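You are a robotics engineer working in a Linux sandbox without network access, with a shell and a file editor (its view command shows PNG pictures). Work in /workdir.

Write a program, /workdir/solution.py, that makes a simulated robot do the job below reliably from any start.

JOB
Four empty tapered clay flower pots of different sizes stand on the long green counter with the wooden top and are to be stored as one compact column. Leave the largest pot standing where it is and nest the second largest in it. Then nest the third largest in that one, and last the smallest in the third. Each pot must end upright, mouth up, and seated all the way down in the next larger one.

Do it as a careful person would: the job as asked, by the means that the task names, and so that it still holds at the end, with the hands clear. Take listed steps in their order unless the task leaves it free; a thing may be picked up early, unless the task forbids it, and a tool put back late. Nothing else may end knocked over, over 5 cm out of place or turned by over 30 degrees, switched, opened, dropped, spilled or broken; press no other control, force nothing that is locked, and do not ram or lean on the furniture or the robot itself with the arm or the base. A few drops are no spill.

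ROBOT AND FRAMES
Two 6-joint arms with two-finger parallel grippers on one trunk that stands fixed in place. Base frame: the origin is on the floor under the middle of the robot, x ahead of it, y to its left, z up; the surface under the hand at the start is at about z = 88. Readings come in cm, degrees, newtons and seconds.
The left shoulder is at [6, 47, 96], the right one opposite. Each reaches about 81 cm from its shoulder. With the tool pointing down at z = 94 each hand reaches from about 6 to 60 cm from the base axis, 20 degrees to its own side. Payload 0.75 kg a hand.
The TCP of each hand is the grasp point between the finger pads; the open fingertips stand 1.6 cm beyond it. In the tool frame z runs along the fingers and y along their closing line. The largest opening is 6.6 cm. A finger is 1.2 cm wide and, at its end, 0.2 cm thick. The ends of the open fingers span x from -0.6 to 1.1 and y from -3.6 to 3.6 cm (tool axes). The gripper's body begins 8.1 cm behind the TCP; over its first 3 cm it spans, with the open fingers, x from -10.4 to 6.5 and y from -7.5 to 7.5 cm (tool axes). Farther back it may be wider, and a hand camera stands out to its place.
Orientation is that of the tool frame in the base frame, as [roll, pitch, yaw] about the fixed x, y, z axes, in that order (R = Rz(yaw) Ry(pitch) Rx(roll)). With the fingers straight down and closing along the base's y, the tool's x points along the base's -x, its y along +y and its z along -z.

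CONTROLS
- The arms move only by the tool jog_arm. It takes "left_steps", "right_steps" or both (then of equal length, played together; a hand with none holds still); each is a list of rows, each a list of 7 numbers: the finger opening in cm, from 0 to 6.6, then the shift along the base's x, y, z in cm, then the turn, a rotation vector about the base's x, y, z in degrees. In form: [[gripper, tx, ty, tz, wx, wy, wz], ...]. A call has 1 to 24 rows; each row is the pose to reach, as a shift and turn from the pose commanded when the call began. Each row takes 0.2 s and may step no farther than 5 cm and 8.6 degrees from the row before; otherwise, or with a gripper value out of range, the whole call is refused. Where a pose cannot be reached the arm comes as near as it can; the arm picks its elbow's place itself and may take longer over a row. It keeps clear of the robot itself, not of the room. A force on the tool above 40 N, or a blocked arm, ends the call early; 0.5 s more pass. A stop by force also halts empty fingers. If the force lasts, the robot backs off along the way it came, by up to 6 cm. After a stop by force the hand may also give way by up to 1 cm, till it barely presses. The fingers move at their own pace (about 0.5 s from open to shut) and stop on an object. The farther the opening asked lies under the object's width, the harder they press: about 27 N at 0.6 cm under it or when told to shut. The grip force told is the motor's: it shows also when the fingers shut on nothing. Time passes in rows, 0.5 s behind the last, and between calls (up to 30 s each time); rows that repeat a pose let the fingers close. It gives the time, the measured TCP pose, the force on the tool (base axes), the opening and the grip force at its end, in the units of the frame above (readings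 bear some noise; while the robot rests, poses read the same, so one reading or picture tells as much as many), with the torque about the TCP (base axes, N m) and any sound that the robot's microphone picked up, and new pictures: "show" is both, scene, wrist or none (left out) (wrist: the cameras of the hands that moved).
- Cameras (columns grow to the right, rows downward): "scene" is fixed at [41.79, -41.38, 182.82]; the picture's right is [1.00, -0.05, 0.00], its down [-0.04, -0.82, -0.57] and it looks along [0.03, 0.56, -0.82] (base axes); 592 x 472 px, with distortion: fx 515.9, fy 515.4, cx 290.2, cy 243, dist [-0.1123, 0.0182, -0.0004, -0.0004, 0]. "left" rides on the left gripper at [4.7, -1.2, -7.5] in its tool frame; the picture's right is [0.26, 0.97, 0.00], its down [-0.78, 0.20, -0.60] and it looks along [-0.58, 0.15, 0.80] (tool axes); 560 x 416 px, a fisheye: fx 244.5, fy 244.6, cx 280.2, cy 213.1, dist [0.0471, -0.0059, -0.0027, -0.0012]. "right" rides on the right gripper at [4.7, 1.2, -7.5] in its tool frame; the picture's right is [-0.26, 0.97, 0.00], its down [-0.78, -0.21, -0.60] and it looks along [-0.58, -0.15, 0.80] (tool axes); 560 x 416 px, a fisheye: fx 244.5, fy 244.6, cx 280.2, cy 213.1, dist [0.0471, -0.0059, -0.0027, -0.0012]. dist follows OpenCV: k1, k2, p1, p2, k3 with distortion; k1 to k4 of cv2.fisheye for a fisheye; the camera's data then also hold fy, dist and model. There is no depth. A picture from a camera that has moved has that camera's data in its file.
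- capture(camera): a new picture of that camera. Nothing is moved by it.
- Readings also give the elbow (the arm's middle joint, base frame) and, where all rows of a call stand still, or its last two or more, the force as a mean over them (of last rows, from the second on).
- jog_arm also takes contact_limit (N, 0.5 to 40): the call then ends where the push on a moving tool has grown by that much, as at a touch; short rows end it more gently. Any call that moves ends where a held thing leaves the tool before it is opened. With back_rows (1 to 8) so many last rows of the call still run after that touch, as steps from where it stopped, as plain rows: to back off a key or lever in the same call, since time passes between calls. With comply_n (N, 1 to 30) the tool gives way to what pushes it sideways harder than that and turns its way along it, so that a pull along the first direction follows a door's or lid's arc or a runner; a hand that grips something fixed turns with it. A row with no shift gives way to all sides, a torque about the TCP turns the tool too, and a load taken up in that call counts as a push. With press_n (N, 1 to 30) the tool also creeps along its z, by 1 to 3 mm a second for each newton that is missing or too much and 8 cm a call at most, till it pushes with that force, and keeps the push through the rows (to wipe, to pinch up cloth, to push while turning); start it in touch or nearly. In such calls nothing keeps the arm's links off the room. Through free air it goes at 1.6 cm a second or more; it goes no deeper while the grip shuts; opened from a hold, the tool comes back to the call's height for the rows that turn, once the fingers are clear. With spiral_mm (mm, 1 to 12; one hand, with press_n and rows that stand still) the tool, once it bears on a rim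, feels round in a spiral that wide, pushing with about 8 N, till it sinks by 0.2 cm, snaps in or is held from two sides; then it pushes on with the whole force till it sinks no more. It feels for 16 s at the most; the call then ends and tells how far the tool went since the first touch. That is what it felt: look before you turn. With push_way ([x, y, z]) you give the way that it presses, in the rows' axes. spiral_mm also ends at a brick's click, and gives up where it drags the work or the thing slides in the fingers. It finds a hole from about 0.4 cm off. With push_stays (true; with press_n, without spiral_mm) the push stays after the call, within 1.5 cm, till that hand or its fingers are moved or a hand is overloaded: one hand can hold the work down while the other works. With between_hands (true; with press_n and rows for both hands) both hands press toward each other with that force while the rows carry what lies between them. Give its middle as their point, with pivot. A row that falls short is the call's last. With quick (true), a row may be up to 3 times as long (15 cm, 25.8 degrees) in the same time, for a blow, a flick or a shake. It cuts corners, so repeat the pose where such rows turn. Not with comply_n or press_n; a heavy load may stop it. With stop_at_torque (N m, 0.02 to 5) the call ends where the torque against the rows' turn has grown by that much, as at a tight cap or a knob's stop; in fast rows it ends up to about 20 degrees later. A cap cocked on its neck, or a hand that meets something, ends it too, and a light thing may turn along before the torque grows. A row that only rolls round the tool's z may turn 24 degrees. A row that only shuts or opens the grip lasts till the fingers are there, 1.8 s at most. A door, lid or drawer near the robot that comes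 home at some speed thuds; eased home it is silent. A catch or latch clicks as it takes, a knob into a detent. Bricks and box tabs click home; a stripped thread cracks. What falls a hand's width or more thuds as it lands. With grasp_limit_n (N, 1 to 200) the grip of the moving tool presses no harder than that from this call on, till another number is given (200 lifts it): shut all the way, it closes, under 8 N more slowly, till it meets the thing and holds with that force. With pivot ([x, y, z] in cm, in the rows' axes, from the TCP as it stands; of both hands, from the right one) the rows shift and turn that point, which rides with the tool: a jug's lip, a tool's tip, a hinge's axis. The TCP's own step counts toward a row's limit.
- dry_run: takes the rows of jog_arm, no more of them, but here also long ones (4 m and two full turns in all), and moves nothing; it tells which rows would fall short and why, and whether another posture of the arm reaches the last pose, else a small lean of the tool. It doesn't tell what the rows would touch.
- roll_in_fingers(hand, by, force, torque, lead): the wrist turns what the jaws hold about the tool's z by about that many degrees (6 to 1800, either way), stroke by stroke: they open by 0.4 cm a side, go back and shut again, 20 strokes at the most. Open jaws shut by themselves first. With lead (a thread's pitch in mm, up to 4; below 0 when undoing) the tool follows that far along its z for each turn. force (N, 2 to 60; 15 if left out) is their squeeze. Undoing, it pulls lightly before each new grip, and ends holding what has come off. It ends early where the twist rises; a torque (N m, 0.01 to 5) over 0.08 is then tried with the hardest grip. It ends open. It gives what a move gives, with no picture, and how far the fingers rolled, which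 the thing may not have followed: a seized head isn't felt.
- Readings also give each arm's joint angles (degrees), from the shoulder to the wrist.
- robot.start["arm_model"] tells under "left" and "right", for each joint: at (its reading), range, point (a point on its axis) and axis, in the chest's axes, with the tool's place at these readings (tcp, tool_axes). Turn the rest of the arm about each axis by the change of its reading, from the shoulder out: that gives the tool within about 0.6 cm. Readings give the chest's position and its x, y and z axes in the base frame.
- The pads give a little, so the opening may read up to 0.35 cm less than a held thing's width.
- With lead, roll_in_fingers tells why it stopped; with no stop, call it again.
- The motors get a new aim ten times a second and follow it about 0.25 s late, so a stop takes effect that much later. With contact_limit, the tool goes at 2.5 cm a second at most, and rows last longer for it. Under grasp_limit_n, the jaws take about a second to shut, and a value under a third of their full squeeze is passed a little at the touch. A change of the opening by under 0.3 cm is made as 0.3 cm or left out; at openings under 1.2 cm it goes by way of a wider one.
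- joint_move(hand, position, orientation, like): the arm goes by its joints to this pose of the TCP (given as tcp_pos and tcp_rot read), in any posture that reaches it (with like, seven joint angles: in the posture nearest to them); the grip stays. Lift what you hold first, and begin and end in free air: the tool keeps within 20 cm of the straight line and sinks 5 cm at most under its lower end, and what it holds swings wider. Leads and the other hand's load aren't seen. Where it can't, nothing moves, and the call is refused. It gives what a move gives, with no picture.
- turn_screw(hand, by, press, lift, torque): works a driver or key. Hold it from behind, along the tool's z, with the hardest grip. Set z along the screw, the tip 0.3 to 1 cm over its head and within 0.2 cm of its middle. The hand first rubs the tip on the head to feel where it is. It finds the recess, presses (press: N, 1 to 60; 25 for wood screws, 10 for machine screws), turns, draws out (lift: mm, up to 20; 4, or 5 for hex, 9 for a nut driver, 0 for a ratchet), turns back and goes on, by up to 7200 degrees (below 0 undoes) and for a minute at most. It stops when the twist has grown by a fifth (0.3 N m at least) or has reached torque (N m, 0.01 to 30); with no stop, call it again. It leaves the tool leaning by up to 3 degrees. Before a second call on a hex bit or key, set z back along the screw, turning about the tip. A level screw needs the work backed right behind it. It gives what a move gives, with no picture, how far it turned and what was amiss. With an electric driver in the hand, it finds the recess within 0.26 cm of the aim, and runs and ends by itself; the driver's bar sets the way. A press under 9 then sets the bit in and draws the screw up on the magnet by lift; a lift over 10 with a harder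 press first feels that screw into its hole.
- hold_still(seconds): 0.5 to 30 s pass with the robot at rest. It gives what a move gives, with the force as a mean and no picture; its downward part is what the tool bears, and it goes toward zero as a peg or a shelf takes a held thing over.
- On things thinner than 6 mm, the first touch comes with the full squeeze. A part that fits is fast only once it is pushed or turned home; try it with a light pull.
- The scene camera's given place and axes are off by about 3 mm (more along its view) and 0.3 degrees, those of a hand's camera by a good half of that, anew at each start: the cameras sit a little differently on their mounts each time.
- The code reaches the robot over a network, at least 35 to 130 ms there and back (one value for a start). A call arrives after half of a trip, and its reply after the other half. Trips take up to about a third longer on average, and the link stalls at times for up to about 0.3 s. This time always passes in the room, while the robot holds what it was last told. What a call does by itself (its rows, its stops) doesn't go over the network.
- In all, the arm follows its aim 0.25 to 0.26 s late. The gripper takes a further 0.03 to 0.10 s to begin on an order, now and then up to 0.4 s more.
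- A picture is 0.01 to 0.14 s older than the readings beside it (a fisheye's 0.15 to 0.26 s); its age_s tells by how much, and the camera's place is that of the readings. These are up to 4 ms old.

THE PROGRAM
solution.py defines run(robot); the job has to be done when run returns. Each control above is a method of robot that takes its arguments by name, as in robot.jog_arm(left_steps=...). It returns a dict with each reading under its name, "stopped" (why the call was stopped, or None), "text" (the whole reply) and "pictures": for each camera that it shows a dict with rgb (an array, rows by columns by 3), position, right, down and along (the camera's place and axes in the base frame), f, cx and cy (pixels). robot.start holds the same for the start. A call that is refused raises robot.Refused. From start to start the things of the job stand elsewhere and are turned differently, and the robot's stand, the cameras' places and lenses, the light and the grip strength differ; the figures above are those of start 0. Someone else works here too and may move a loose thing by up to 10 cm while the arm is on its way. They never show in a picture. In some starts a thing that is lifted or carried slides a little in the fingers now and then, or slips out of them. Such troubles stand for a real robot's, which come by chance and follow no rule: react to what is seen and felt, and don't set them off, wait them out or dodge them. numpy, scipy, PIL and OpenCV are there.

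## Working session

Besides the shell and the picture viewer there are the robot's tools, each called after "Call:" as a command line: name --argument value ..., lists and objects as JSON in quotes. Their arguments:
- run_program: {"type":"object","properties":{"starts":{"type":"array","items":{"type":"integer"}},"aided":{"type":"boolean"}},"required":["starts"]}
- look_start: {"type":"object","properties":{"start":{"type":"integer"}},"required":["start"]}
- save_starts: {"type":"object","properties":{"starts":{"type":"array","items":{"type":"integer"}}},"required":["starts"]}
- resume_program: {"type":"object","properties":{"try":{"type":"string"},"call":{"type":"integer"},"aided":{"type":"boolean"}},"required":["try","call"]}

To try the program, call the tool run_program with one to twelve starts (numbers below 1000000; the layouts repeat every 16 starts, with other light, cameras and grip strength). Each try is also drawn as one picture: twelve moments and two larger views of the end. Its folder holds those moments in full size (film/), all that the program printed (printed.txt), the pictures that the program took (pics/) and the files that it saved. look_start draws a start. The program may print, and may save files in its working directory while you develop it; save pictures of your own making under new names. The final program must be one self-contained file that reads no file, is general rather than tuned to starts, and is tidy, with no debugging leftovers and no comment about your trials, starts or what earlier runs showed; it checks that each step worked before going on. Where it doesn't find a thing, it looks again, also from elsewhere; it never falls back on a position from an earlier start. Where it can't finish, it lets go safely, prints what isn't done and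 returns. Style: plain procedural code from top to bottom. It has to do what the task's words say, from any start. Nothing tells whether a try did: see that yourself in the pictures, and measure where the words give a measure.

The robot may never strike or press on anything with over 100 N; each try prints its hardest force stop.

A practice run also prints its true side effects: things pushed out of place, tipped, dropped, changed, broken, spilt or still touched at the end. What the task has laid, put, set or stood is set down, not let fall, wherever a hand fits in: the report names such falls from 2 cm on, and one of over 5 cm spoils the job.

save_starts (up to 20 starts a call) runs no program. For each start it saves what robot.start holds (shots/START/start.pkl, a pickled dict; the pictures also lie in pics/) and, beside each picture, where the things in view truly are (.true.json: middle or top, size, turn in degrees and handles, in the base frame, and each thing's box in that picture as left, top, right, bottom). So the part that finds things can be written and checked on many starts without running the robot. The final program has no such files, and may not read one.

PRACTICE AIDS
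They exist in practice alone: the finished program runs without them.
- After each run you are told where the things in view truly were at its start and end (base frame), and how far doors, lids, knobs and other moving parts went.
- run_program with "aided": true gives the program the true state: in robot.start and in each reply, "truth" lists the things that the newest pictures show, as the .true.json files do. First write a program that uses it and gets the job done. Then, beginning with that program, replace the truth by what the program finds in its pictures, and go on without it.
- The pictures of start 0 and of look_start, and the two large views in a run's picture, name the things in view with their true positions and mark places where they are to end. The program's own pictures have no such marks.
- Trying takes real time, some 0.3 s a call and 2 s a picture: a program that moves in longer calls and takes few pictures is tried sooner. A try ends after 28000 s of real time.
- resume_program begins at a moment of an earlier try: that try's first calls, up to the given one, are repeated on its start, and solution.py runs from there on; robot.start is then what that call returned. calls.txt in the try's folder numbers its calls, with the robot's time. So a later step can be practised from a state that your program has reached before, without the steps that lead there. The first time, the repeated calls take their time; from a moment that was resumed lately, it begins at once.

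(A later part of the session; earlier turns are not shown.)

```bash
cd /workdir && ls && wc -l src/*.py dev/* && cat build.py && cat src/a_head.py src/b_vision.py
```

```text
build.py
dev
pics
runs
shots
solution.py
src
start0
tmp
  133 src/a_head.py
  267 src/b_vision.py
   62 src/c_mill.py
  105 src/d_arm.py
  182 src/e_plan.py
  268 src/f_steps.py
   60 dev/calib.py
   24 dev/col.py
   11 dev/data.py
   17 dev/depth.py
    6 dev/ed.py
   16 dev/explore_lib.py
   23 dev/geo.py
   10 dev/kin.py
   23 dev/lg.py
   12 dev/mont.py
   18 dev/polar.py
   62 dev/prof.py
   12 dev/rect.py
    3 dev/seg.sh
   28 dev/t_lag.py
    6 dev/t_m.py
   11 dev/t_mill.py
   17 dev/t_mill2.py
   39 dev/t_mill3.py
   17 dev/t_plan.py
    8 dev/t_scene.py
   14 dev/t_seat.py
   12 dev/t_tr.py
   23 dev/t_tr2.py
   24 dev/t_w.py
   12 dev/t_wall.py
    2 dev/tr.sh
   11 dev/track.py
   15 dev/vis.py
   66 dev/x_debug.py
   21 dev/x_mill.py
   24 dev/x_touch.py
   27 dev/x_wall.py
 1691 total
import glob,sys
src=''.join(open(f).read() for f in sorted(glob.glob('/workdir/src/[a-y]_*.py')))
for extra in sys.argv[1:]: src+='\n\n'+open(extra).read()
compile(src,'solution.py','exec')
open('/workdir/solution.py','w').write(src); print(len(src.splitlines()),'lines')
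"""Nest four clay flower pots into one column, largest first.

Each pot is pinched by its collar, with the hand tilted as far as the arm's reach asks for, and is
guided into the largest pot by the hand's own camera. Lengths are in cm and angles in degrees.
A pot is a dict of its diameter ("size"), the middle of its mouth ("mouth") and its "axis".
A pose is a pair of the TCP's position and the tool's rotation matrix.
"""
import cv2
import numpy as np
from scipy.ndimage import map_coordinates
from scipy.spatial.transform import Rotation

UP = np.array([0.0, 0.0, 1.0])
COUNTER = 88.0
HANDS = ("left", "right")

# The pots: diameters, and the other measures as shares of the diameter.
SIZES = (11.0, 9.0, 7.0, 6.0)
HEIGHT, COLLAR, SHOULDER_WIDTH, FOOT_WIDTH = 0.9, 0.172, 0.93, 0.63
WALL = 0.43
LARGEST = SIZES[0]

# How far a pot's rim lies above that of the next larger: when it is seated, and when its collar is caught on an edge.
SEATED = {9.0: -0.95, 7.0: -1.3, 6.0: -0.17}
CAUGHT = {9.0: -0.3, 7.0: -0.3, 6.0: 1.03}

# The grip: how deep the fingertips reach below the rim, and the stations (back, lift) on the way there.
PINCH_DEPTH = {9.0: 1.0, 7.0: 0.85, 6.0: 0.9}
APPROACH = ((7, 5), (0, 3.2), (0, 0))
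WIDE, READY, LOOSE, SHUT = 6.6, 3.0, 1.3, 0.0

# The coffee mill on the wall, as upright cylinders round its crank's pivot: x, y, radius, bottom, top.
CRANK_HEIGHT = 109.5
MILL = np.array([[-7.5, -7.5, 1.6, 108, 111], [-5, -7, 1.6, 108, 111], [-4, -3.5, 1.6, 108.5, 110.5], [-3.5, 0, 1.6, 108.3, 110.7],
                 [2, 0, 3.6, 103.5, 114], [8, 0, 3.6, 106, 113], [2.2, 0, 5.3, 113, 126], [113, 0, 100, 0, 200]])

# The arms: shoulders, links, and the play that friction gives each joint to either side.
SHOULDER = {"left": np.array([6.0, 47.0, 96.0]), "right": np.array([6.0, -47.0, 96.0])}
UPPER_ARM, FOREARM, HAND_LENGTH = 30.58, 30.0, 19.97
PARKING = {"left": np.array([28.0, 45.0, 114.0]), "right": np.array([28.0, -47.0, 114.0])}
FULL_STRETCH = 56.8
JOINT_RANGE = np.array([[-120, 120], [-60, 78], [0, 150], [-165, 165], [12, 122], [-165, 165]])
PLAY = np.array([0.13, 1.1, 0.38, 0.05, 0.2, 0.08])

# A finger, slice by slice along the tool's z: z, x from and to, y from and to beyond half the opening.
FINGERTIP = np.array([0.4, 0.0, 1.6])
FINGER = np.array([[1.7, -0.2, 1.0, -0.05, 0.15], [0.0, -0.8, 1.4, 0.1, 0.85], [-2.0, -1.6, 1.9, 0.25, 1.65],
                   [-3.6, -2.2, 2.3, 0.35, 2.3], [-4.5, -2.6, 3.1, 0.4, 2.5], [-5.5, -3.0, 3.6, 0.4, 2.6],
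                   [-7.0, -3.0, 3.6, 0.4, 2.6]])

# The hand as spheres in the tool's frame: x, y, z, radius.
HAND = np.array([[0.3, -1.8, 0.9, 0.7], [0.3, 1.8, 0.9, 0.7], [0.2, -2.2, -1.5, 1.4], [0.2, 2.2, -1.5, 1.4],
                 [0.2, -2.6, -4.5, 2.2], [0.2, 2.6, -4.5, 2.2], [0, -5, -9.5, 2.8], [0, 0, -9.5, 2.8], [0, 5, -9.5, 2.8],
                 [4.9, 0, -8, 1.9], [-1, 0, -13, 4], [-1, 0, -17, 3.5], [0, 0, -21, 4], [-9.3, 0, -11.5, 3.5]])


# ---------------------------------------------------------------- geometry

def unit(v):
    return v / (np.linalg.norm(v, axis=-1, keepdims=True) + 1e-12)


def level(v):
    return v * [1.0, 1.0, 0.0]


def gap(a, b):
    """Horizontal distance."""
    return float(np.linalg.norm(level(a - b)))


def turn(vector):
    return Rotation.from_rotvec(vector, degrees=True).as_matrix()


def turn_between(start, end):
    return Rotation.from_matrix(end @ start.T).as_rotvec(degrees=True)


def angle(a, b):
    return float(np.degrees(np.arctan2(np.linalg.norm(np.cross(a, b)), a @ b)))


def align(a, b):
    """The smallest rotation that takes direction a to direction b."""
    return turn(unit(np.cross(a, b)) * angle(a, b))


def across(axis):
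    """Two directions at right angles to the axis and to each other."""
    first = unit(np.cross(axis, np.eye(3)[np.argmin(np.abs(axis))]))
    return first, np.cross(axis, first)


def grid(*ranges):
    return np.stack(np.meshgrid(*ranges, indexing="ij"), -1).reshape(-1, len(ranges))


def span(reach, step):
    count = int(round(reach / step))
    return np.arange(-count, count + 1) * step


def make_pot(size, mouth, axis=UP):
    return {"size": size, "mouth": np.array(mouth, float), "axis": np.array(axis, float)}


def standing(size, place):
    return make_pot(size, [place[0], place[1], COUNTER + HEIGHT * size])


def ring(pot, width, depth, count=24):
    """Points round a pot; width and depth are shares of its diameter."""
    first, second = across(pot["axis"])
    phase = np.linspace(0, 2 * np.pi, count, endpoint=False)[:, None]
    spokes = np.cos(phase) * first + np.sin(phase) * second
    return pot["mouth"] + pot["size"] * (width / 2 * spokes - depth * pot["axis"])


def finger_points(side, opening, heights):
    """Points of a finger in the tool's frame, for each of some heights along the tool's z."""
    x_from, x_to, y_from, y_to = (np.interp(-heights, -FINGER[:, 0], FINGER[:, k])[:, None] for k in range(1, 5))
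    x, y = grid(np.linspace(0, 1, 7), np.linspace(0, 1, 3)).T
    return np.stack([x_from + x * (x_to - x_from), side * (opening / 2 + y_from + y * (y_to - y_from)), heights[:, None] + 0 * x], -1)


def carried(pot, pose):
    """A pot that is given in the tool's frame, in the base frame."""
    return make_pot(pot["size"], pose[0] + pose[1] @ pot["mouth"], pose[1] @ pot["axis"])


def in_tool(pot, pose):
    return make_pot(pot["size"], (pot["mouth"] - pose[0]) @ pose[1], pot["axis"] @ pose[1])


# ---------------------------------------------------------------- pictures

def project(view, points):
    x, y, z = np.moveaxis((points - view["eye"]) @ view["axes"].T, -1, 0)
    k = view["dist"]
    radius = np.hypot(x, y) + 1e-9
    off_axis = np.arctan2(radius, z)
    if view["model"] == "fisheye":
        t = np.minimum(off_axis, 1.6)
        scale = t * (1 + k[0] * t ** 2 + k[1] * t ** 4 + k[2] * t ** 6 + k[3] * t ** 8) / radius
    else:
        t = np.tan(np.minimum(off_axis, 0.85))
        scale = t * (1 + k[0] * t ** 2 + k[1] * t ** 4 + k[4] * t ** 6) / radius
    return np.stack([view["f"] * scale * x + view["cx"], view["fy"] * scale * y + view["cy"]], -1)


def sample(image, pixels, order=1):
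    return map_coordinates(image, [pixels[..., 1], pixels[..., 0]], order=order, cval=0.0)


def paint(mask, view, points, value=0):
    hull = cv2.convexHull(np.round(project(view, points)).astype(np.int32))
    cv2.fillConvexPoly(mask, hull, value)


def paint_pot(mask, view, pot, value=0):
    paint(mask, view, np.vstack([ring(pot, 1, 0), ring(pot, 1, COLLAR)]), value)
    paint(mask, view, np.vstack([ring(pot, SHOULDER_WIDTH, COLLAR), ring(pot, FOOT_WIDTH, HEIGHT)]), value)


def open_to(view, in_front=()):
    """The part of a picture that neither the fingers nor the given pots cover."""
    mask = view["open"].copy()
    for pot in in_front:
        paint_pot(mask, view, pot)
    return cv2.erode(mask, np.ones((5, 5), np.uint8), borderValue=0).astype(np.float32)


def make_view(shot, pose=None, read_pose=None, opening=None):
    """Colour maps and camera of a picture. A hand's camera is carried from the read pose to the given one."""
    view = {key: shot[key] for key in ("f", "fy", "cx", "cy", "dist", "model")}
    left, _, right = np.linalg.svd(np.array([shot["right"], shot["down"], shot["along"]], float))
    view["axes"], view["eye"] = left @ right, np.array(shot["position"], float)
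    rgb = cv2.GaussianBlur(shot["rgb"].astype(np.float32), (0, 0), 0.8)
    view["open"] = np.ones(rgb.shape[:2], np.uint8)
    if pose is not None:
        correction = pose[1] @ read_pose[1].T
        view["eye"] = pose[0] + correction @ (view["eye"] - read_pose[0])
        view["axes"] = view["axes"] @ correction.T
        rows, columns = np.indices(rgb.shape[:2])
        view["open"][np.hypot(columns - view["cx"], rows - view["cy"]) > 1.12 * view["f"]] = 0
        for side in (-1, 1):
            slices = finger_points(side, opening, FINGER[:, 0])
            for near, far in zip(slices, slices[1:]):
                paint(view["open"], view, pose[0] + np.vstack([near, far]) @ pose[1].T)
    logs = np.log(rgb + 3)
    view["light"] = logs.mean(2)
    view["red"] = logs @ np.float32([1.0, -1.64, 0.6])
    view["tint"] = logs[..., 0] - logs[..., 2]
    view["warm"] = np.clip((view["tint"] - 0.35) / 0.2, 0, 1)
    top = project(view, grid(np.arange(28, 80, 1.5), np.arange(-50, 40, 1.5), [COUNTER]))
    top = top[sample(view["warm"] * view["open"], top, 0) > 0.9]
    wood = np.percentile(sample(view["red"], top, 0), 45) if len(top) > 30 else np.median(view["red"])
    view["clay"] = np.clip((view["red"] - wood - 0.03) / 0.11, 0, 1) * view["warm"]
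    return view


# ---------------------------------------------------------------- pots in pictures

def cone_outline(eye, mouths, axes, top, bottom, count):
    """Outline of cone sections seen from the eye; top and bottom are (radius, depth below the mouth).

    Gives points, a step along the outline at each, and which of them belong to the outline.
    """
    to_eye = eye - mouths
    rise = np.sum(to_eye * axes, -1, keepdims=True)
    aside = to_eye - rise * axes
    toward, sideways = unit(aside)[:, None], np.cross(axes, unit(aside))[:, None]
    slope = (top[0] - bottom[0]) / (bottom[1] - top[1])
    edge = np.arccos(np.clip((top[0] + slope * (rise + top[1])) / (np.linalg.norm(aside, axis=-1, keepdims=True) + 1e-9), -1, 1))
    round_about = np.linspace(-np.pi, np.pi, count, endpoint=False) + 0 * edge
    down = (np.arange(max(2, int(count * (bottom[1] - top[1]) / (2 * np.pi * top[0])))) + 0.5)
    down = down / len(down) + 0 * edge
    phase = np.hstack([round_about, round_about[:, ::2], edge + 0 * down, -edge + 0 * down])
    share = np.hstack([0 * round_about, 0 * round_about[:, ::2] + 1, down, down])
    facing = np.abs(phase) < edge
    on_top, on_bottom = share == 0, share == 1
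    seen = np.where(on_top, facing != (rise > -top[1]),
                    np.where(on_bottom, facing != (rise < -bottom[1]), (edge > 0.25) & (edge < 2.9)))
    spokes = np.cos(phase)[..., None] * toward + np.sin(phase)[..., None] * sideways
    radius, depth = (top[i] + share * (bottom[i] - top[i]) for i in (0, 1))
    points = mouths[:, None] + radius[..., None] * spokes - depth[..., None] * axes[:, None]
    along = np.where((on_top | on_bottom)[..., None], np.cross(axes[:, None], spokes), axes[:, None] + slope * spokes)
    return points, along, seen


def score_poses(view, size, mouths, axes, slack, mask):
    """How well the clay colour ends at the outline of a pot at each of many poses: at best 1."""
    axes = np.broadcast_to(axes, mouths.shape)
    points, along, seen = cone_outline(view["eye"], mouths, axes, (0.505 * size, 0.03 * size),
                                       (FOOT_WIDTH / 2 * size, HEIGHT * size), 20)
    outward = unit(np.cross(along, points - view["eye"]))
    outward *= np.sign(np.sum(outward * (points - (mouths - 0.4 * size * axes)[:, None]), -1, keepdims=True))
    inner, outer = project(view, points - slack * outward), project(view, points + slack * outward)
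    usable = seen * sample(mask, inner, 0) * sample(mask, outer, 0)
    inside = sample(view["clay"], inner)
    fit = inside - sample(view["clay"], outer) - 0.3 * (1 - inside)
    return (fit * usable).sum(1) / (0.65 * usable.sum(1) + 0.35 * seen.sum(1))


def pot_edges(view, pot, rim_only):
    """Points on a pot's visible edges, their outward normals in the picture, and which lie on the rim's top."""
    size, mouth, axis = pot["size"], pot["mouth"], pot["axis"]
    to_eye = view["eye"] - mouth
    rise = to_eye @ axis
    count = int(np.clip(0.45 * view["f"] * size / np.linalg.norm(to_eye), 28, 64))
    points, along, rim_top = [], [], []
    if not rim_only:
        collar = (size / 2, 0.0), (size / 2, COLLAR * size)
        body = (SHOULDER_WIDTH / 2 * size, COLLAR * size), (FOOT_WIDTH / 2 * size, HEIGHT * size)
        for part, other in ((collar, body), (body, collar)):
            spots, steps, seen = (a[0] for a in cone_outline(view["eye"], mouth[None], axis[None], *part, count))
            rays = spots - view["eye"]
            for share in np.linspace(0, 1, 5):
                radius, depth = (other[0][i] + share * (other[1][i] - other[0][i]) for i in (0, 1))
                crossing = rays * ((-depth - rise) / (rays @ axis + 1e-9))[:, None] + to_eye + depth * axis
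                seen = seen & (np.linalg.norm(crossing, axis=1) > radius)
            points.append(spots[seen])
            along.append(steps[seen])
            rim_top.append(np.zeros(seen.sum()))
    if rise > 0.15 * size:
        for width, side in ((1 - 2 * WALL / size, -1), (1, 1))[:1 + rim_only]:
            spots = ring(pot, width, 0, count)
            spokes = unit(spots - mouth)
            seen = rim_only | (spokes @ unit(to_eye) > -0.5 * unit(to_eye) @ axis + 0.45 * (1 - unit(to_eye) @ axis))
            points.append(spots[seen])
            along.append(np.cross(axis, spokes[seen]))
            rim_top.append(np.full(seen.sum(), side))
    if not points:
        return np.zeros((0, 3)), np.zeros((0, 2)), np.zeros(0)
    points, along, rim_top = np.vstack(points), np.vstack(along), np.hstack(rim_top)
    pixels = project(view, points)
    normals = unit(project(view, points + 0.01 * along) - pixels)[:, ::-1] * [1, -1]
    inward = np.where(rim_top[:, None] == 0, mouth - 0.3 * size * axis, mouth) - points
    normals *= -np.sign(np.sum(normals * (project(view, points + 0.01 * inward) - pixels), 1, keepdims=True))
    return points, normals, rim_top


def find_edges(view, mask, pixels, normals, rim_top, reach):
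    """For each outline point the offset of the best edge along its normal, and that edge's strength."""
    offsets = np.arange(-reach - 1.5, reach + 1.6, 0.5)
    lines = pixels[:, None] + offsets[:, None] * normals[:, None]
    red, light, clay = (sample(view[name], lines) for name in ("red", "light", "clay"))
    red, light = red[:, :-6] - red[:, 6:], light[:, 1:-5] - light[:, 5:-1]
    outline = (0.7 * np.tanh(red / 0.14) + 0.55 * np.tanh(np.abs(light) / 0.25)) * (0.4 + 0.6 * clay[:, :-6])
    strength = np.where(rim_top[:, None] == 0, outline, np.tanh(rim_top[:, None] * light / 0.4))
    visible = sample(mask, lines, 0)
    visible = visible[:, :-6] * visible[:, 6:]
    offsets = offsets[3:-3]
    best = np.argmax(strength * visible * (1 - 0.35 * (offsets / reach) ** 2), 1)
    usable = visible[:, len(offsets) // 2] > 0
    return offsets[best], np.clip(strength[np.arange(len(best)), best], 0, 1) * usable, usable


def fit_pot(view, start, prior, spread, mask, reaches, rim_only=False):
    """Fit a pot's edges to a picture, held to the prior by spread (cm across, cm up, degrees of lean).

    The result also tells the share of its visible edges that were found ("match") and their number ("support").
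    """
    pot = make_pot(start["size"], start["mouth"], start["axis"])
    stiffness = 1 / np.array([spread[0], spread[0], spread[1], spread[2], spread[2]])
    for reach in reaches:
        points, normals, rim_top = pot_edges(view, pot, rim_only)
        if len(points) < 8:
            return dict(pot, match=0.0, support=0.0)
        pixels = project(view, points)
        offsets, strength, usable = find_edges(view, mask, pixels, normals, rim_top, reach)
        tolerance = 1.0 + 0.006 * pot["size"] * view["f"] / np.linalg.norm(points - view["eye"], axis=1)
        pivots = np.array(across(pot["axis"]))
        motions = [np.broadcast_to(e, points.shape) for e in np.eye(3)]
        motions += [np.radians(np.cross(pivot, points - pot["mouth"])) for pivot in pivots]
        slopes = np.stack([np.sum((project(view, points + 0.01 * m) - pixels) * normals, 1) / 0.01 for m in motions], 1)
        pull = np.r_[prior["mouth"] - pot["mouth"], pivots @ np.degrees(np.cross(pot["axis"], prior["axis"]))]
        step = np.zeros(5)
        for width in (reach, reach / 2, reach / 4, reach / 4):
            weights = 0.5 * strength / (1 + ((offsets - slopes @ step) / np.maximum(width, tolerance)) ** 2) ** 2
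            step = np.linalg.solve((slopes.T * weights) @ slopes + np.diag(stiffness ** 2),
                                   (slopes.T * weights) @ offsets + stiffness ** 2 * pull)
        pot["mouth"], pot["axis"] = pot["mouth"] + step[:3], turn(step[3:] @ pivots) @ pot["axis"]
    found = np.minimum(strength / 0.45, 1) * (np.abs(offsets - slopes @ step) < tolerance)
    return dict(pot, match=float(found.sum() / max(usable.sum(), 1)), support=float(found.sum()))


def peaks(scores, places, apart, count):
    """Indices of the best scores whose places lie apart."""
    scores, chosen = scores.copy(), []
    for _ in range(count):
        chosen.append(int(np.argmax(scores)))
        scores[np.linalg.norm(places - places[chosen[-1]], axis=1) < apart] = -9
    return chosen


def refit(view, pot, doubt, lean, mask, rim_only=False):
    """The best fit of a pot that is expected at a pose, give or take doubt (cm across and up) and lean (degrees)."""
    starts = [pot]
    if not rim_only:
        mouths = pot["mouth"] + grid(span(doubt[0], doubt[0] / 7), span(doubt[0], doubt[0] / 7), span(doubt[1], doubt[1] / 2))
        scores = score_poses(view, pot["size"], mouths, pot["axis"], 0.25 + doubt[0] / 14, mask)
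        starts += [dict(pot, mouth=mouths[index]) for index in peaks(scores, mouths, doubt[0] / 3, 3)]
    best = dict(pot, match=0.0, support=0.0)
    dice = np.random.default_rng(0)
    for trial in range(14):
        if trial >= len(starts):
            if best["match"] > 0.8:
                break
            base = best if trial % 2 else pot
            starts.append(make_pot(pot["size"], base["mouth"] + 0.3 * dice.normal(size=3) * np.minimum([doubt[0], doubt[0], doubt[1]], 1.5),
                                   turn(0.7 * lean * dice.normal(size=3)) @ base["axis"]))
        fit = fit_pot(view, starts[trial], pot, (doubt[0] / 2, doubt[1] / 2, lean / 2), mask, (10, 7, 5, 4, 4, 4), rim_only)
        if fit["match"] * fit["support"] > best["match"] * best["support"]:
            best = fit
    return best


def find_rim(view, mask, column, rims, size):
    """The rim of a pot in the column, whose other rims lie at the given heights: the better fit of seated and caught."""
    outer, fits = rims[SIZES[SIZES.index(size) - 1]], []
    for rise in (outer + SEATED[size], outer + CAUGHT[size]):
        visible = mask
        for other, height in rims.items():
            if height > rise:
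                mouth = np.zeros(mask.shape, np.uint8)
                paint(mouth, view, ring(dict(column, size=other), 1 - 2 * WALL / other, -height / other), 1)
                visible = visible * mouth
        expected = make_pot(size, column["mouth"] + rise * column["axis"], column["axis"])
        fits.append(refit(view, expected, (0.6, 0.4), 3, visible, True))
    return max(fits, key=lambda fit: fit["match"])


def standing_pots(view, sizes, in_front=()):
    """Search the whole counter for standing pots; gives those that are found, by size."""
    places = grid(np.arange(22, 86, 0.8), np.arange(-54, 40, 0.8))
    mask = open_to(view, in_front)
    fits = []
    for size in SIZES:
        mouths = np.c_[places, np.full(len(places), COUNTER + HEIGHT * size)]
        core = project(view, mouths - 0.3 * size * UP)
        mouths = mouths[sample(cv2.blur(view["clay"] * mask, (9, 9)), core, 0) > 0.15]
        if len(mouths):
            scores = score_poses(view, size, mouths, UP, 0.55, mask)
            for index in peaks(scores, mouths, 3.0, 5):
                if scores[index] > 0.2:
                    guess = make_pot(size, mouths[index])
                    loose = (2.0, 0.3, 1.0) if view["model"] != "fisheye" else (3.0, 1.2, 3.0)
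                    pot = fit_pot(view, guess, guess, loose, mask, (3, 2, 2, 2))
                    colour = score_poses(view, size, pot["mouth"][None], pot["axis"], 0.35, mask)[0]
                    fits.append(dict(pot, score=colour + 0.5 * pot["match"]))
    found = {}
    for pot in sorted(fits, key=lambda p: -p["score"]):
        apart = all(gap(pot["mouth"], other["mouth"]) > 0.45 * (pot["size"] + other["size"]) for other in found.values())
        if pot["score"] > 0.75 and apart and pot["size"] not in found:
            found[pot["size"]] = pot
    return {size: pot for size, pot in found.items() if size in sizes}
```

```bash
cd /workdir && cat src/d_arm.py src/e_plan.py
```

```text
# ---------------------------------------------------------------- the arms

def joints_of(hand, position, rotation):
    """Waist, shoulder, elbow, roll, pitch and spin for one pose or many, and the wrist's distance from the shoulder."""
    wrist = position - HAND_LENGTH * rotation[..., 2] - SHOULDER[hand]
    stretch = np.linalg.norm(wrist, axis=-1)
    elbow = np.arccos(np.clip((stretch ** 2 - UPPER_ARM ** 2 - FOREARM ** 2) / (2 * UPPER_ARM * FOREARM), -1, 1))
    waist = np.arctan2(wrist[..., 1], wrist[..., 0])
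    shoulder = np.arccos(wrist[..., 2] / stretch) - np.arctan2(FOREARM * np.sin(elbow), UPPER_ARM + FOREARM * np.cos(elbow))
    forearm = Rotation.from_euler("ZY", np.stack([waist, shoulder + elbow], -1))
    wrist_joints = (forearm.inv() * Rotation.from_matrix(rotation)).as_euler("ZYZ")
    return np.degrees(np.concatenate([np.stack([waist, shoulder, elbow], -1), wrist_joints], -1)), stretch


def pose_of(hand, joints):
    upper_arm = Rotation.from_euler("ZY", joints[:2], degrees=True)
    forearm = upper_arm * Rotation.from_euler("Y", joints[2], degrees=True)
    tool = (forearm * Rotation.from_euler("ZYZ", joints[3:], degrees=True)).as_matrix()
    return SHOULDER[hand] + upper_arm.apply(UPPER_ARM * UP) + forearm.apply(FOREARM * UP) + HAND_LENGTH * tool[:, 2], tool


def read_pose(state, hand):
    reading = state["reading"]
    return (np.array(reading[hand + "_tcp_pos"], float),
            Rotation.from_euler("xyz", reading[hand + "_tcp_rot"], degrees=True).as_matrix())


def hand_pose(state, hand):
    """The read pose, corrected by the lean that the hand's camera has shown."""
    position, rotation = read_pose(state, hand)
    return position, rotation @ state["lean"][hand]


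def shifted(pose, shift):
    return pose[0] + shift, pose[1]


def subdivide(poses, longest, widest):
    fine = [poses[0]]
    for start, end in zip(poses, poses[1:]):
        shift, spin = end[0] - start[0], turn_between(start[1], end[1])
        count = int(max(1, np.ceil(np.linalg.norm(shift) / longest), np.ceil(np.linalg.norm(spin) / widest)))
        fine += [(start[0] + share * shift, turn(share * spin) @ start[1]) for share in np.arange(1, count + 1) / count]
    return fine


def drive(state, hand, path, step=2.5):
    """Take a hand through some poses; tells whether nothing stopped it.

    Each joint's aim leads by the play that its friction gives it, and falls back once the hand is there.
    """
    poses = [read_pose(state, hand)] + [(position, rotation @ state["lean"][hand].T) for position, rotation in path]
    poses = subdivide(poses, step, 5.0)
    joints = [joints_of(hand, *pose)[0] for pose in poses]
    aims, lead = [poses[0]], np.zeros(6)
    for before, after in zip(joints, joints[1:]):
        lead = np.clip(lead + 8 * (after - before), -PLAY, PLAY)
        aims.append(pose_of(hand, after + lead))
    aims = subdivide(aims + [aims[-1]] * 3 + [poses[-1]], 4.8, 8.3)
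    for first in range(0, len(aims) - 1, 24):
        origin = aims[first]
        rows = [[state["opening"][hand], *(position - origin[0]).tolist(), *turn_between(origin[1], rotation).tolist()]
                for position, rotation in aims[first + 1:first + 25]]
        state["reading"] = state["robot"].jog_arm(**{hand + "_steps": rows})
        if state["reading"]["stopped"] or "out of reach" in state["reading"]["text"]:
            return False
    return True


def reach(state, hand, path, within=0.3, step=2.5):
    """Drive along a path and correct what the readings show of the rest; tells whether the hand is there."""
    for _ in range(3):
        if not drive(state, hand, path, step):
            return False
        path, (position, rotation) = path[-1:], hand_pose(state, hand)
        miss = np.linalg.norm(position - path[0][0])
        if miss < within and np.linalg.norm(turn_between(rotation, path[0][1])) < 2:
            break
    return miss < within + 0.7


def set_fingers(state, hand, opening, force=200):
    """Open or shut the fingers; gives the opening that they come to."""
    state["opening"][hand] = opening
    rows = [[opening, 0, 0, 0, 0, 0, 0]] * (3 if force > 8 else 8)
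    state["reading"] = state["robot"].jog_arm(**{hand + "_steps": rows}, grasp_limit_n=force)
    return state["reading"][hand + "_opening"]


def hand_view(state, hand):
    shot = state["robot"].capture(camera=hand)["pictures"][hand]
    return make_view(shot, hand_pose(state, hand), read_pose(state, hand), state["reading"][hand + "_opening"])


def scene_view(state):
    return make_view(state["robot"].capture(camera="scene")["pictures"]["scene"])


def tilted(heading, tilt, axis=UP):
    """The tool's rotation that points down the axis, tilted toward the heading, with the fingers closing across both."""
    along = heading * np.sin(np.radians(tilt)) - axis * np.cos(np.radians(tilt))
    closing = np.cross(axis, heading)
    return np.stack([np.cross(closing, along), closing, along], -1)


# ---------------------------------------------------------------- planning

def obstacles(state, leave_out=()):
    """What stands about, as upright cylinders: x, y, radius, bottom, top."""
    rows = list(state["fixtures"])
    for size, pot in state["pots"].items():
        if size not in leave_out:
            hull = np.vstack([ring(pot, 1, 0), ring(pot, FOOT_WIDTH, HEIGHT)])
            middle = hull.mean(0)
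            rows.append([*middle[:2], np.linalg.norm(level(hull - middle), axis=1).max(), 0, hull[:, 2].max()])
    return np.array(rows).reshape(-1, 5)


def clearance(positions, rotations, cylinders, held=None):
    """The least distance of the hand, and of the pot in it, from the cylinders, for many poses."""
    spheres = HAND
    if held is not None:
        spheres = np.vstack([HAND] + [[*(held["mouth"] - depth * held["size"] * held["axis"]), radius * held["size"]]
                                      for depth, radius in ((0.15, 0.52), (0.55, 0.42))])
    middles = (positions[..., None, :] + spheres[:, :3] @ np.swapaxes(rotations, -1, -2))[..., None, :]
    aside = np.linalg.norm(middles[..., :2] - cylinders[:, :2], axis=-1) - cylinders[:, 2]
    above = np.maximum(middles[..., 2] - cylinders[:, 4], cylinders[:, 3] - middles[..., 2])
    distance = np.hypot(np.maximum(aside, 0), np.maximum(above, 0)) + np.minimum(np.maximum(aside, above), 0)
    return (distance - spheres[:, 3:]).min((-1, -2), initial=99)


def strain(hand, positions, rotations):
    """A cost for poses that stretch the arm out or bring a joint near its end."""
    joints, stretch = joints_of(hand, positions.reshape(-1, 3), rotations.reshape(-1, 3, 3))
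    beyond = np.maximum(np.maximum(JOINT_RANGE[:, 0] - joints, joints - JOINT_RANGE[:, 1]), 0).sum(1)
    cost = 100 * np.maximum(stretch - FULL_STRETCH, 0) + 0.5 * np.maximum(stretch - 54.5, 0) ** 2 + 10 * beyond
    return (cost + (joints[:, 3] / 50) ** 2).reshape(positions.shape[:-1])


def crowding(distance):
    return 1.5 * np.maximum(3.5 - distance, 0) ** 2 + 40 * np.maximum(0.7 - distance, 0)


def pinched(size, tilt, side, radius, depth):
    """A pot in the tool's frame when the fingertips are on one side of it, so far from its axis and below its rim."""
    heading = np.eye(3)[0]
    rotation = tilted(heading, tilt)
    tip = side * radius * rotation[:, 1] + depth * (np.tan(np.radians(tilt)) / 2 * heading - UP)
    return in_tool(make_pot(size, np.zeros(3)), (tip - rotation @ FINGERTIP, rotation))


def holding(held, pot, heading):
    """The pose that puts a held pot where the given one is, with the tool tilted toward the heading."""
    own = unit(UP - held["axis"] * held["axis"][2])
    heading = unit(heading - pot["axis"] * (heading @ pot["axis"]))
    rotation = np.stack([heading, np.cross(pot["axis"], heading), pot["axis"]], 1) @ np.stack([own, np.cross(held["axis"], own), held["axis"]])
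    return pot["mouth"] - rotation @ held["mouth"], rotation


def withdrawn(pose, back, lift, tilt=0):
    """A pose drawn back against the tool's tilt, lifted, and tilted further."""
    heading = unit(level(pose[1][:, 2]))
    return pose[0] + lift * UP - back * heading, turn(tilt * np.cross(heading, UP)) @ pose[1]


def awkwardness(hand, poses, stations, cylinders):
    """For each pose a cost of taking the hand there through the stations (back, lift, tilt)."""
    stops = [[withdrawn(pose, *station) for station in stations] for pose in poses]
    positions, rotations = (np.array([[stop[k] for stop in row] for row in stops]) for k in (0, 1))
    over_counter = clearance(positions, rotations, np.array([[0, 0, 999, 0, COUNTER]])).min(1)
    return (strain(hand, positions, rotations).max(1) + crowding(clearance(positions, rotations, cylinders).min(1))
            + 40 * np.maximum(1 - over_counter, 0))


def best_heading(hand, held, pot, stations, cylinders):
    """The cost and the heading at which a hand best holds a pot at its place and at the stations (back, lift) before it."""
    first, second = across(pot["axis"])
    headings = [np.cos(phase) * first + np.sin(phase) * second for phase in np.radians(np.arange(0, 360, 6))]
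    if pot["axis"][2] > 0.8:
        headings = [heading for heading in headings if heading @ unit(level(pot["mouth"] - SHOULDER[hand])) > 0.4]
    costs = awkwardness(hand, [holding(held, pot, heading) for heading in headings], stations, cylinders)
    return costs.min(), headings[np.argmin(costs)]


def in_column(state, size, rises=CAUGHT):
    """A pot in the middle of the column, with its rim so far above that of the next larger one."""
    rim = state["rims"][SIZES[SIZES.index(size) - 1]] + rises[size]
    return make_pot(size, state["pots"][LARGEST]["mouth"] + rim * UP)


def entry(state, size):
    """The stations of a pot that goes into the column: foot first over the rim, through the mouth, and near its seat."""
    top = 2.4 + HEIGHT * size + (state["pots"][LARGEST]["mouth"] - in_column(state, size)["mouth"])[2]
    return (1.1, top, 11), (0.5, top - 4.2, 5), (0, 2.6, 0)


def finger_room(state, pose, opening):
    """How far a hand must rise from a pose for its fingers to clear the rims of the column."""
    points = np.vstack([finger_points(side, opening, np.arange(FINGERTIP[2], -5, -0.1)) for side in (-1, 1)]).reshape(-1, 3)
    points = pose[0] + points @ pose[1].T - state["pots"][LARGEST]["mouth"]
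    radii = np.linalg.norm(level(points), axis=1)
    return max(np.max(rim - points[np.abs(radii - (size - WALL) / 2) < WALL / 2, 2], initial=-9) for size, rim in state["rims"].items())


def best_move(state, pot, goal, nesting):
    """The hand, grip and headings that best take a pot to a goal, with their cost."""
    size, moves = pot["size"], []
    around_pot, around_goal = obstacles(state, [size]), obstacles(state, [size, LARGEST] if nesting else [size])
    for hand in HANDS:
        if max(gap(pot["mouth"], SHOULDER[hand]), gap(goal["mouth"], SHOULDER[hand])) > 79:
            continue
        for tilt in range(21, 72, 3):
            for side in (-1, 1):
                held = pinched(size, tilt, side, (size - WALL) / 2, PINCH_DEPTH[size])
                pick_cost, pick_heading = best_heading(hand, held, pot, APPROACH, around_pot)
                put_cost, put_heading = best_heading(hand, held, goal, entry(state, size) if nesting else APPROACH, around_goal)
                tilt_cost = 0.35 * tilt + 1.5 * max(tilt - 48, 0) if nesting else 0.15 * tilt
                moves.append({"cost": pick_cost + put_cost + tilt_cost, "hand": hand, "held": held, "side": side, "tilt": tilt,
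                              "pick_heading": pick_heading, "put_heading": put_heading, "goal": goal, "nesting": nesting})
    return min(moves, key=lambda move: move["cost"], default={"cost": np.inf})


def plan_move(state, size):
    """The next move of a pot: into the column, or to a free place from which that goes better."""
    pot, goal = state["pots"][size], in_column(state, size)
    move = best_move(state, pot, goal, True) if pot["axis"][2] > 0.8 else {"cost": np.inf}
    if move["cost"] < 26:
        return move
    places = grid(np.arange(32, 57, 2.0), np.arange(-24, 17, 2.0), [COUNTER])
    cylinders = obstacles(state, [size])
    room = (np.linalg.norm(places[:, None, :2] - cylinders[:, :2], axis=-1) - cylinders[:, 2]).min(1) - size / 2
    placer = min(HANDS, key=lambda hand: gap(goal["mouth"], SHOULDER[hand]))
    far = [np.maximum(np.linalg.norm(level(places - SHOULDER[hand]), axis=1) - (62 if hand == placer else 68), 0) for hand in HANDS]
    merit = np.minimum(room, 8) - sum(far) - 0.1 * np.linalg.norm(level(places - pot["mouth"]), axis=1)
    best = move["cost"]
    for index in peaks(merit, places, 6.0, 3):
        stop = standing(size, places[index])
        first = best_move(state, pot, stop, False)
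        cost = first["cost"] + best_move(state, stop, goal, True)["cost"] + 3 + crowding(room[index] - 1)
        if cost < best:
            best, move = cost, first
    return move if move["cost"] < 90 else None


def plan_squeeze(state, hand, size, way):
    """The grip and heading at which the fingers, one in a caught pot and one outside the column, best draw it that way."""
    pot, options = in_column(state, size), []
    for tilt, side, aside in grid(np.arange(15, 61, 5), [-1, 1], span(90, 7.5)):
        heading = side * np.cross(turn(aside * UP) @ way, UP)
        if heading @ level(pot["mouth"] - SHOULDER[hand]) > 0:
            held = pinched(size, tilt, side, (size / 2 - WALL + LARGEST / 2) / 2, 0.7)
            options.append((0.1 * tilt + 0.25 * abs(aside), held, heading))
    poses = [holding(held, pot, heading) for _, held, heading in options]
    costs = awkwardness(hand, poses, APPROACH[1:], obstacles(state, [LARGEST])) + [option[0] for option in options]
    for index in np.argsort(costs)[:40]:
        if finger_room(state, poses[index], (LARGEST - size) / 2 + WALL + 1) < -0.2:
            return options[index][1:]
    return options[np.argmin(costs)][1:]


def travel(state, hand, goal, held=None):
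    """Take a hand to a pose by a way that keeps clear of things, and low if it carries a pot."""
    start, cylinders = hand_pose(state, hand), obstacles(state)
    spin, lowest = turn_between(start[1], goal[1]), min(start[0][2], goal[0][2])
    dice, best = np.random.default_rng(0), start[0] + np.outer([1 / 3, 2 / 3], goal[0] - start[0])
    shares = np.arange(1, 9)[:, None] / 8
    for spread in (9, 5, 2):
        vias = best + spread * dice.normal(size=(150, 2, 3)) * dice.random((150, 1, 1))
        vias[0] = best
        if spread == 9:
            vias[1:7] = [[start[0] + lift * UP, level(goal[0]) + (start[0][2] + lift) * UP] for lift in range(2, 14, 2)]
        vias[..., 2] = np.maximum(vias[..., 2], lowest)
        corners = np.concatenate([np.tile(start[0], (150, 1, 1)), vias, np.tile(goal[0], (150, 1, 1))], 1)
        positions = (corners[:, :-1, None] + shares * np.diff(corners, axis=1)[:, :, None]).reshape(150, -1, 3)
        steps = np.repeat(np.linalg.norm(np.diff(corners, axis=1), axis=-1) + 0.01, 8, 1) / 8
        progress = np.cumsum(steps, 1) / steps.sum(1, keepdims=True)
        rotations = turn(progress.reshape(-1, 1) * spin).reshape(150, -1, 3, 3) @ start[1]
        distance = clearance(positions, rotations, cylinders, held)
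        height = 0 if held is None else 0.25 * (positions[..., 2] - lowest)
        costs = ((1 + height + crowding(distance) + 0.3 * strain(hand, positions, rotations)) * steps).sum(1)
        index = np.argmin(costs)
        best = vias[index]
    if distance[index].min() < min(clearance(*start, cylinders, held) - 0.3, 0):
        return False
    return reach(state, hand, [(positions[index, k], rotations[index, k]) for k in (7, 15, 23)], 0.8, 3.0 if held is None else 2.0)
```

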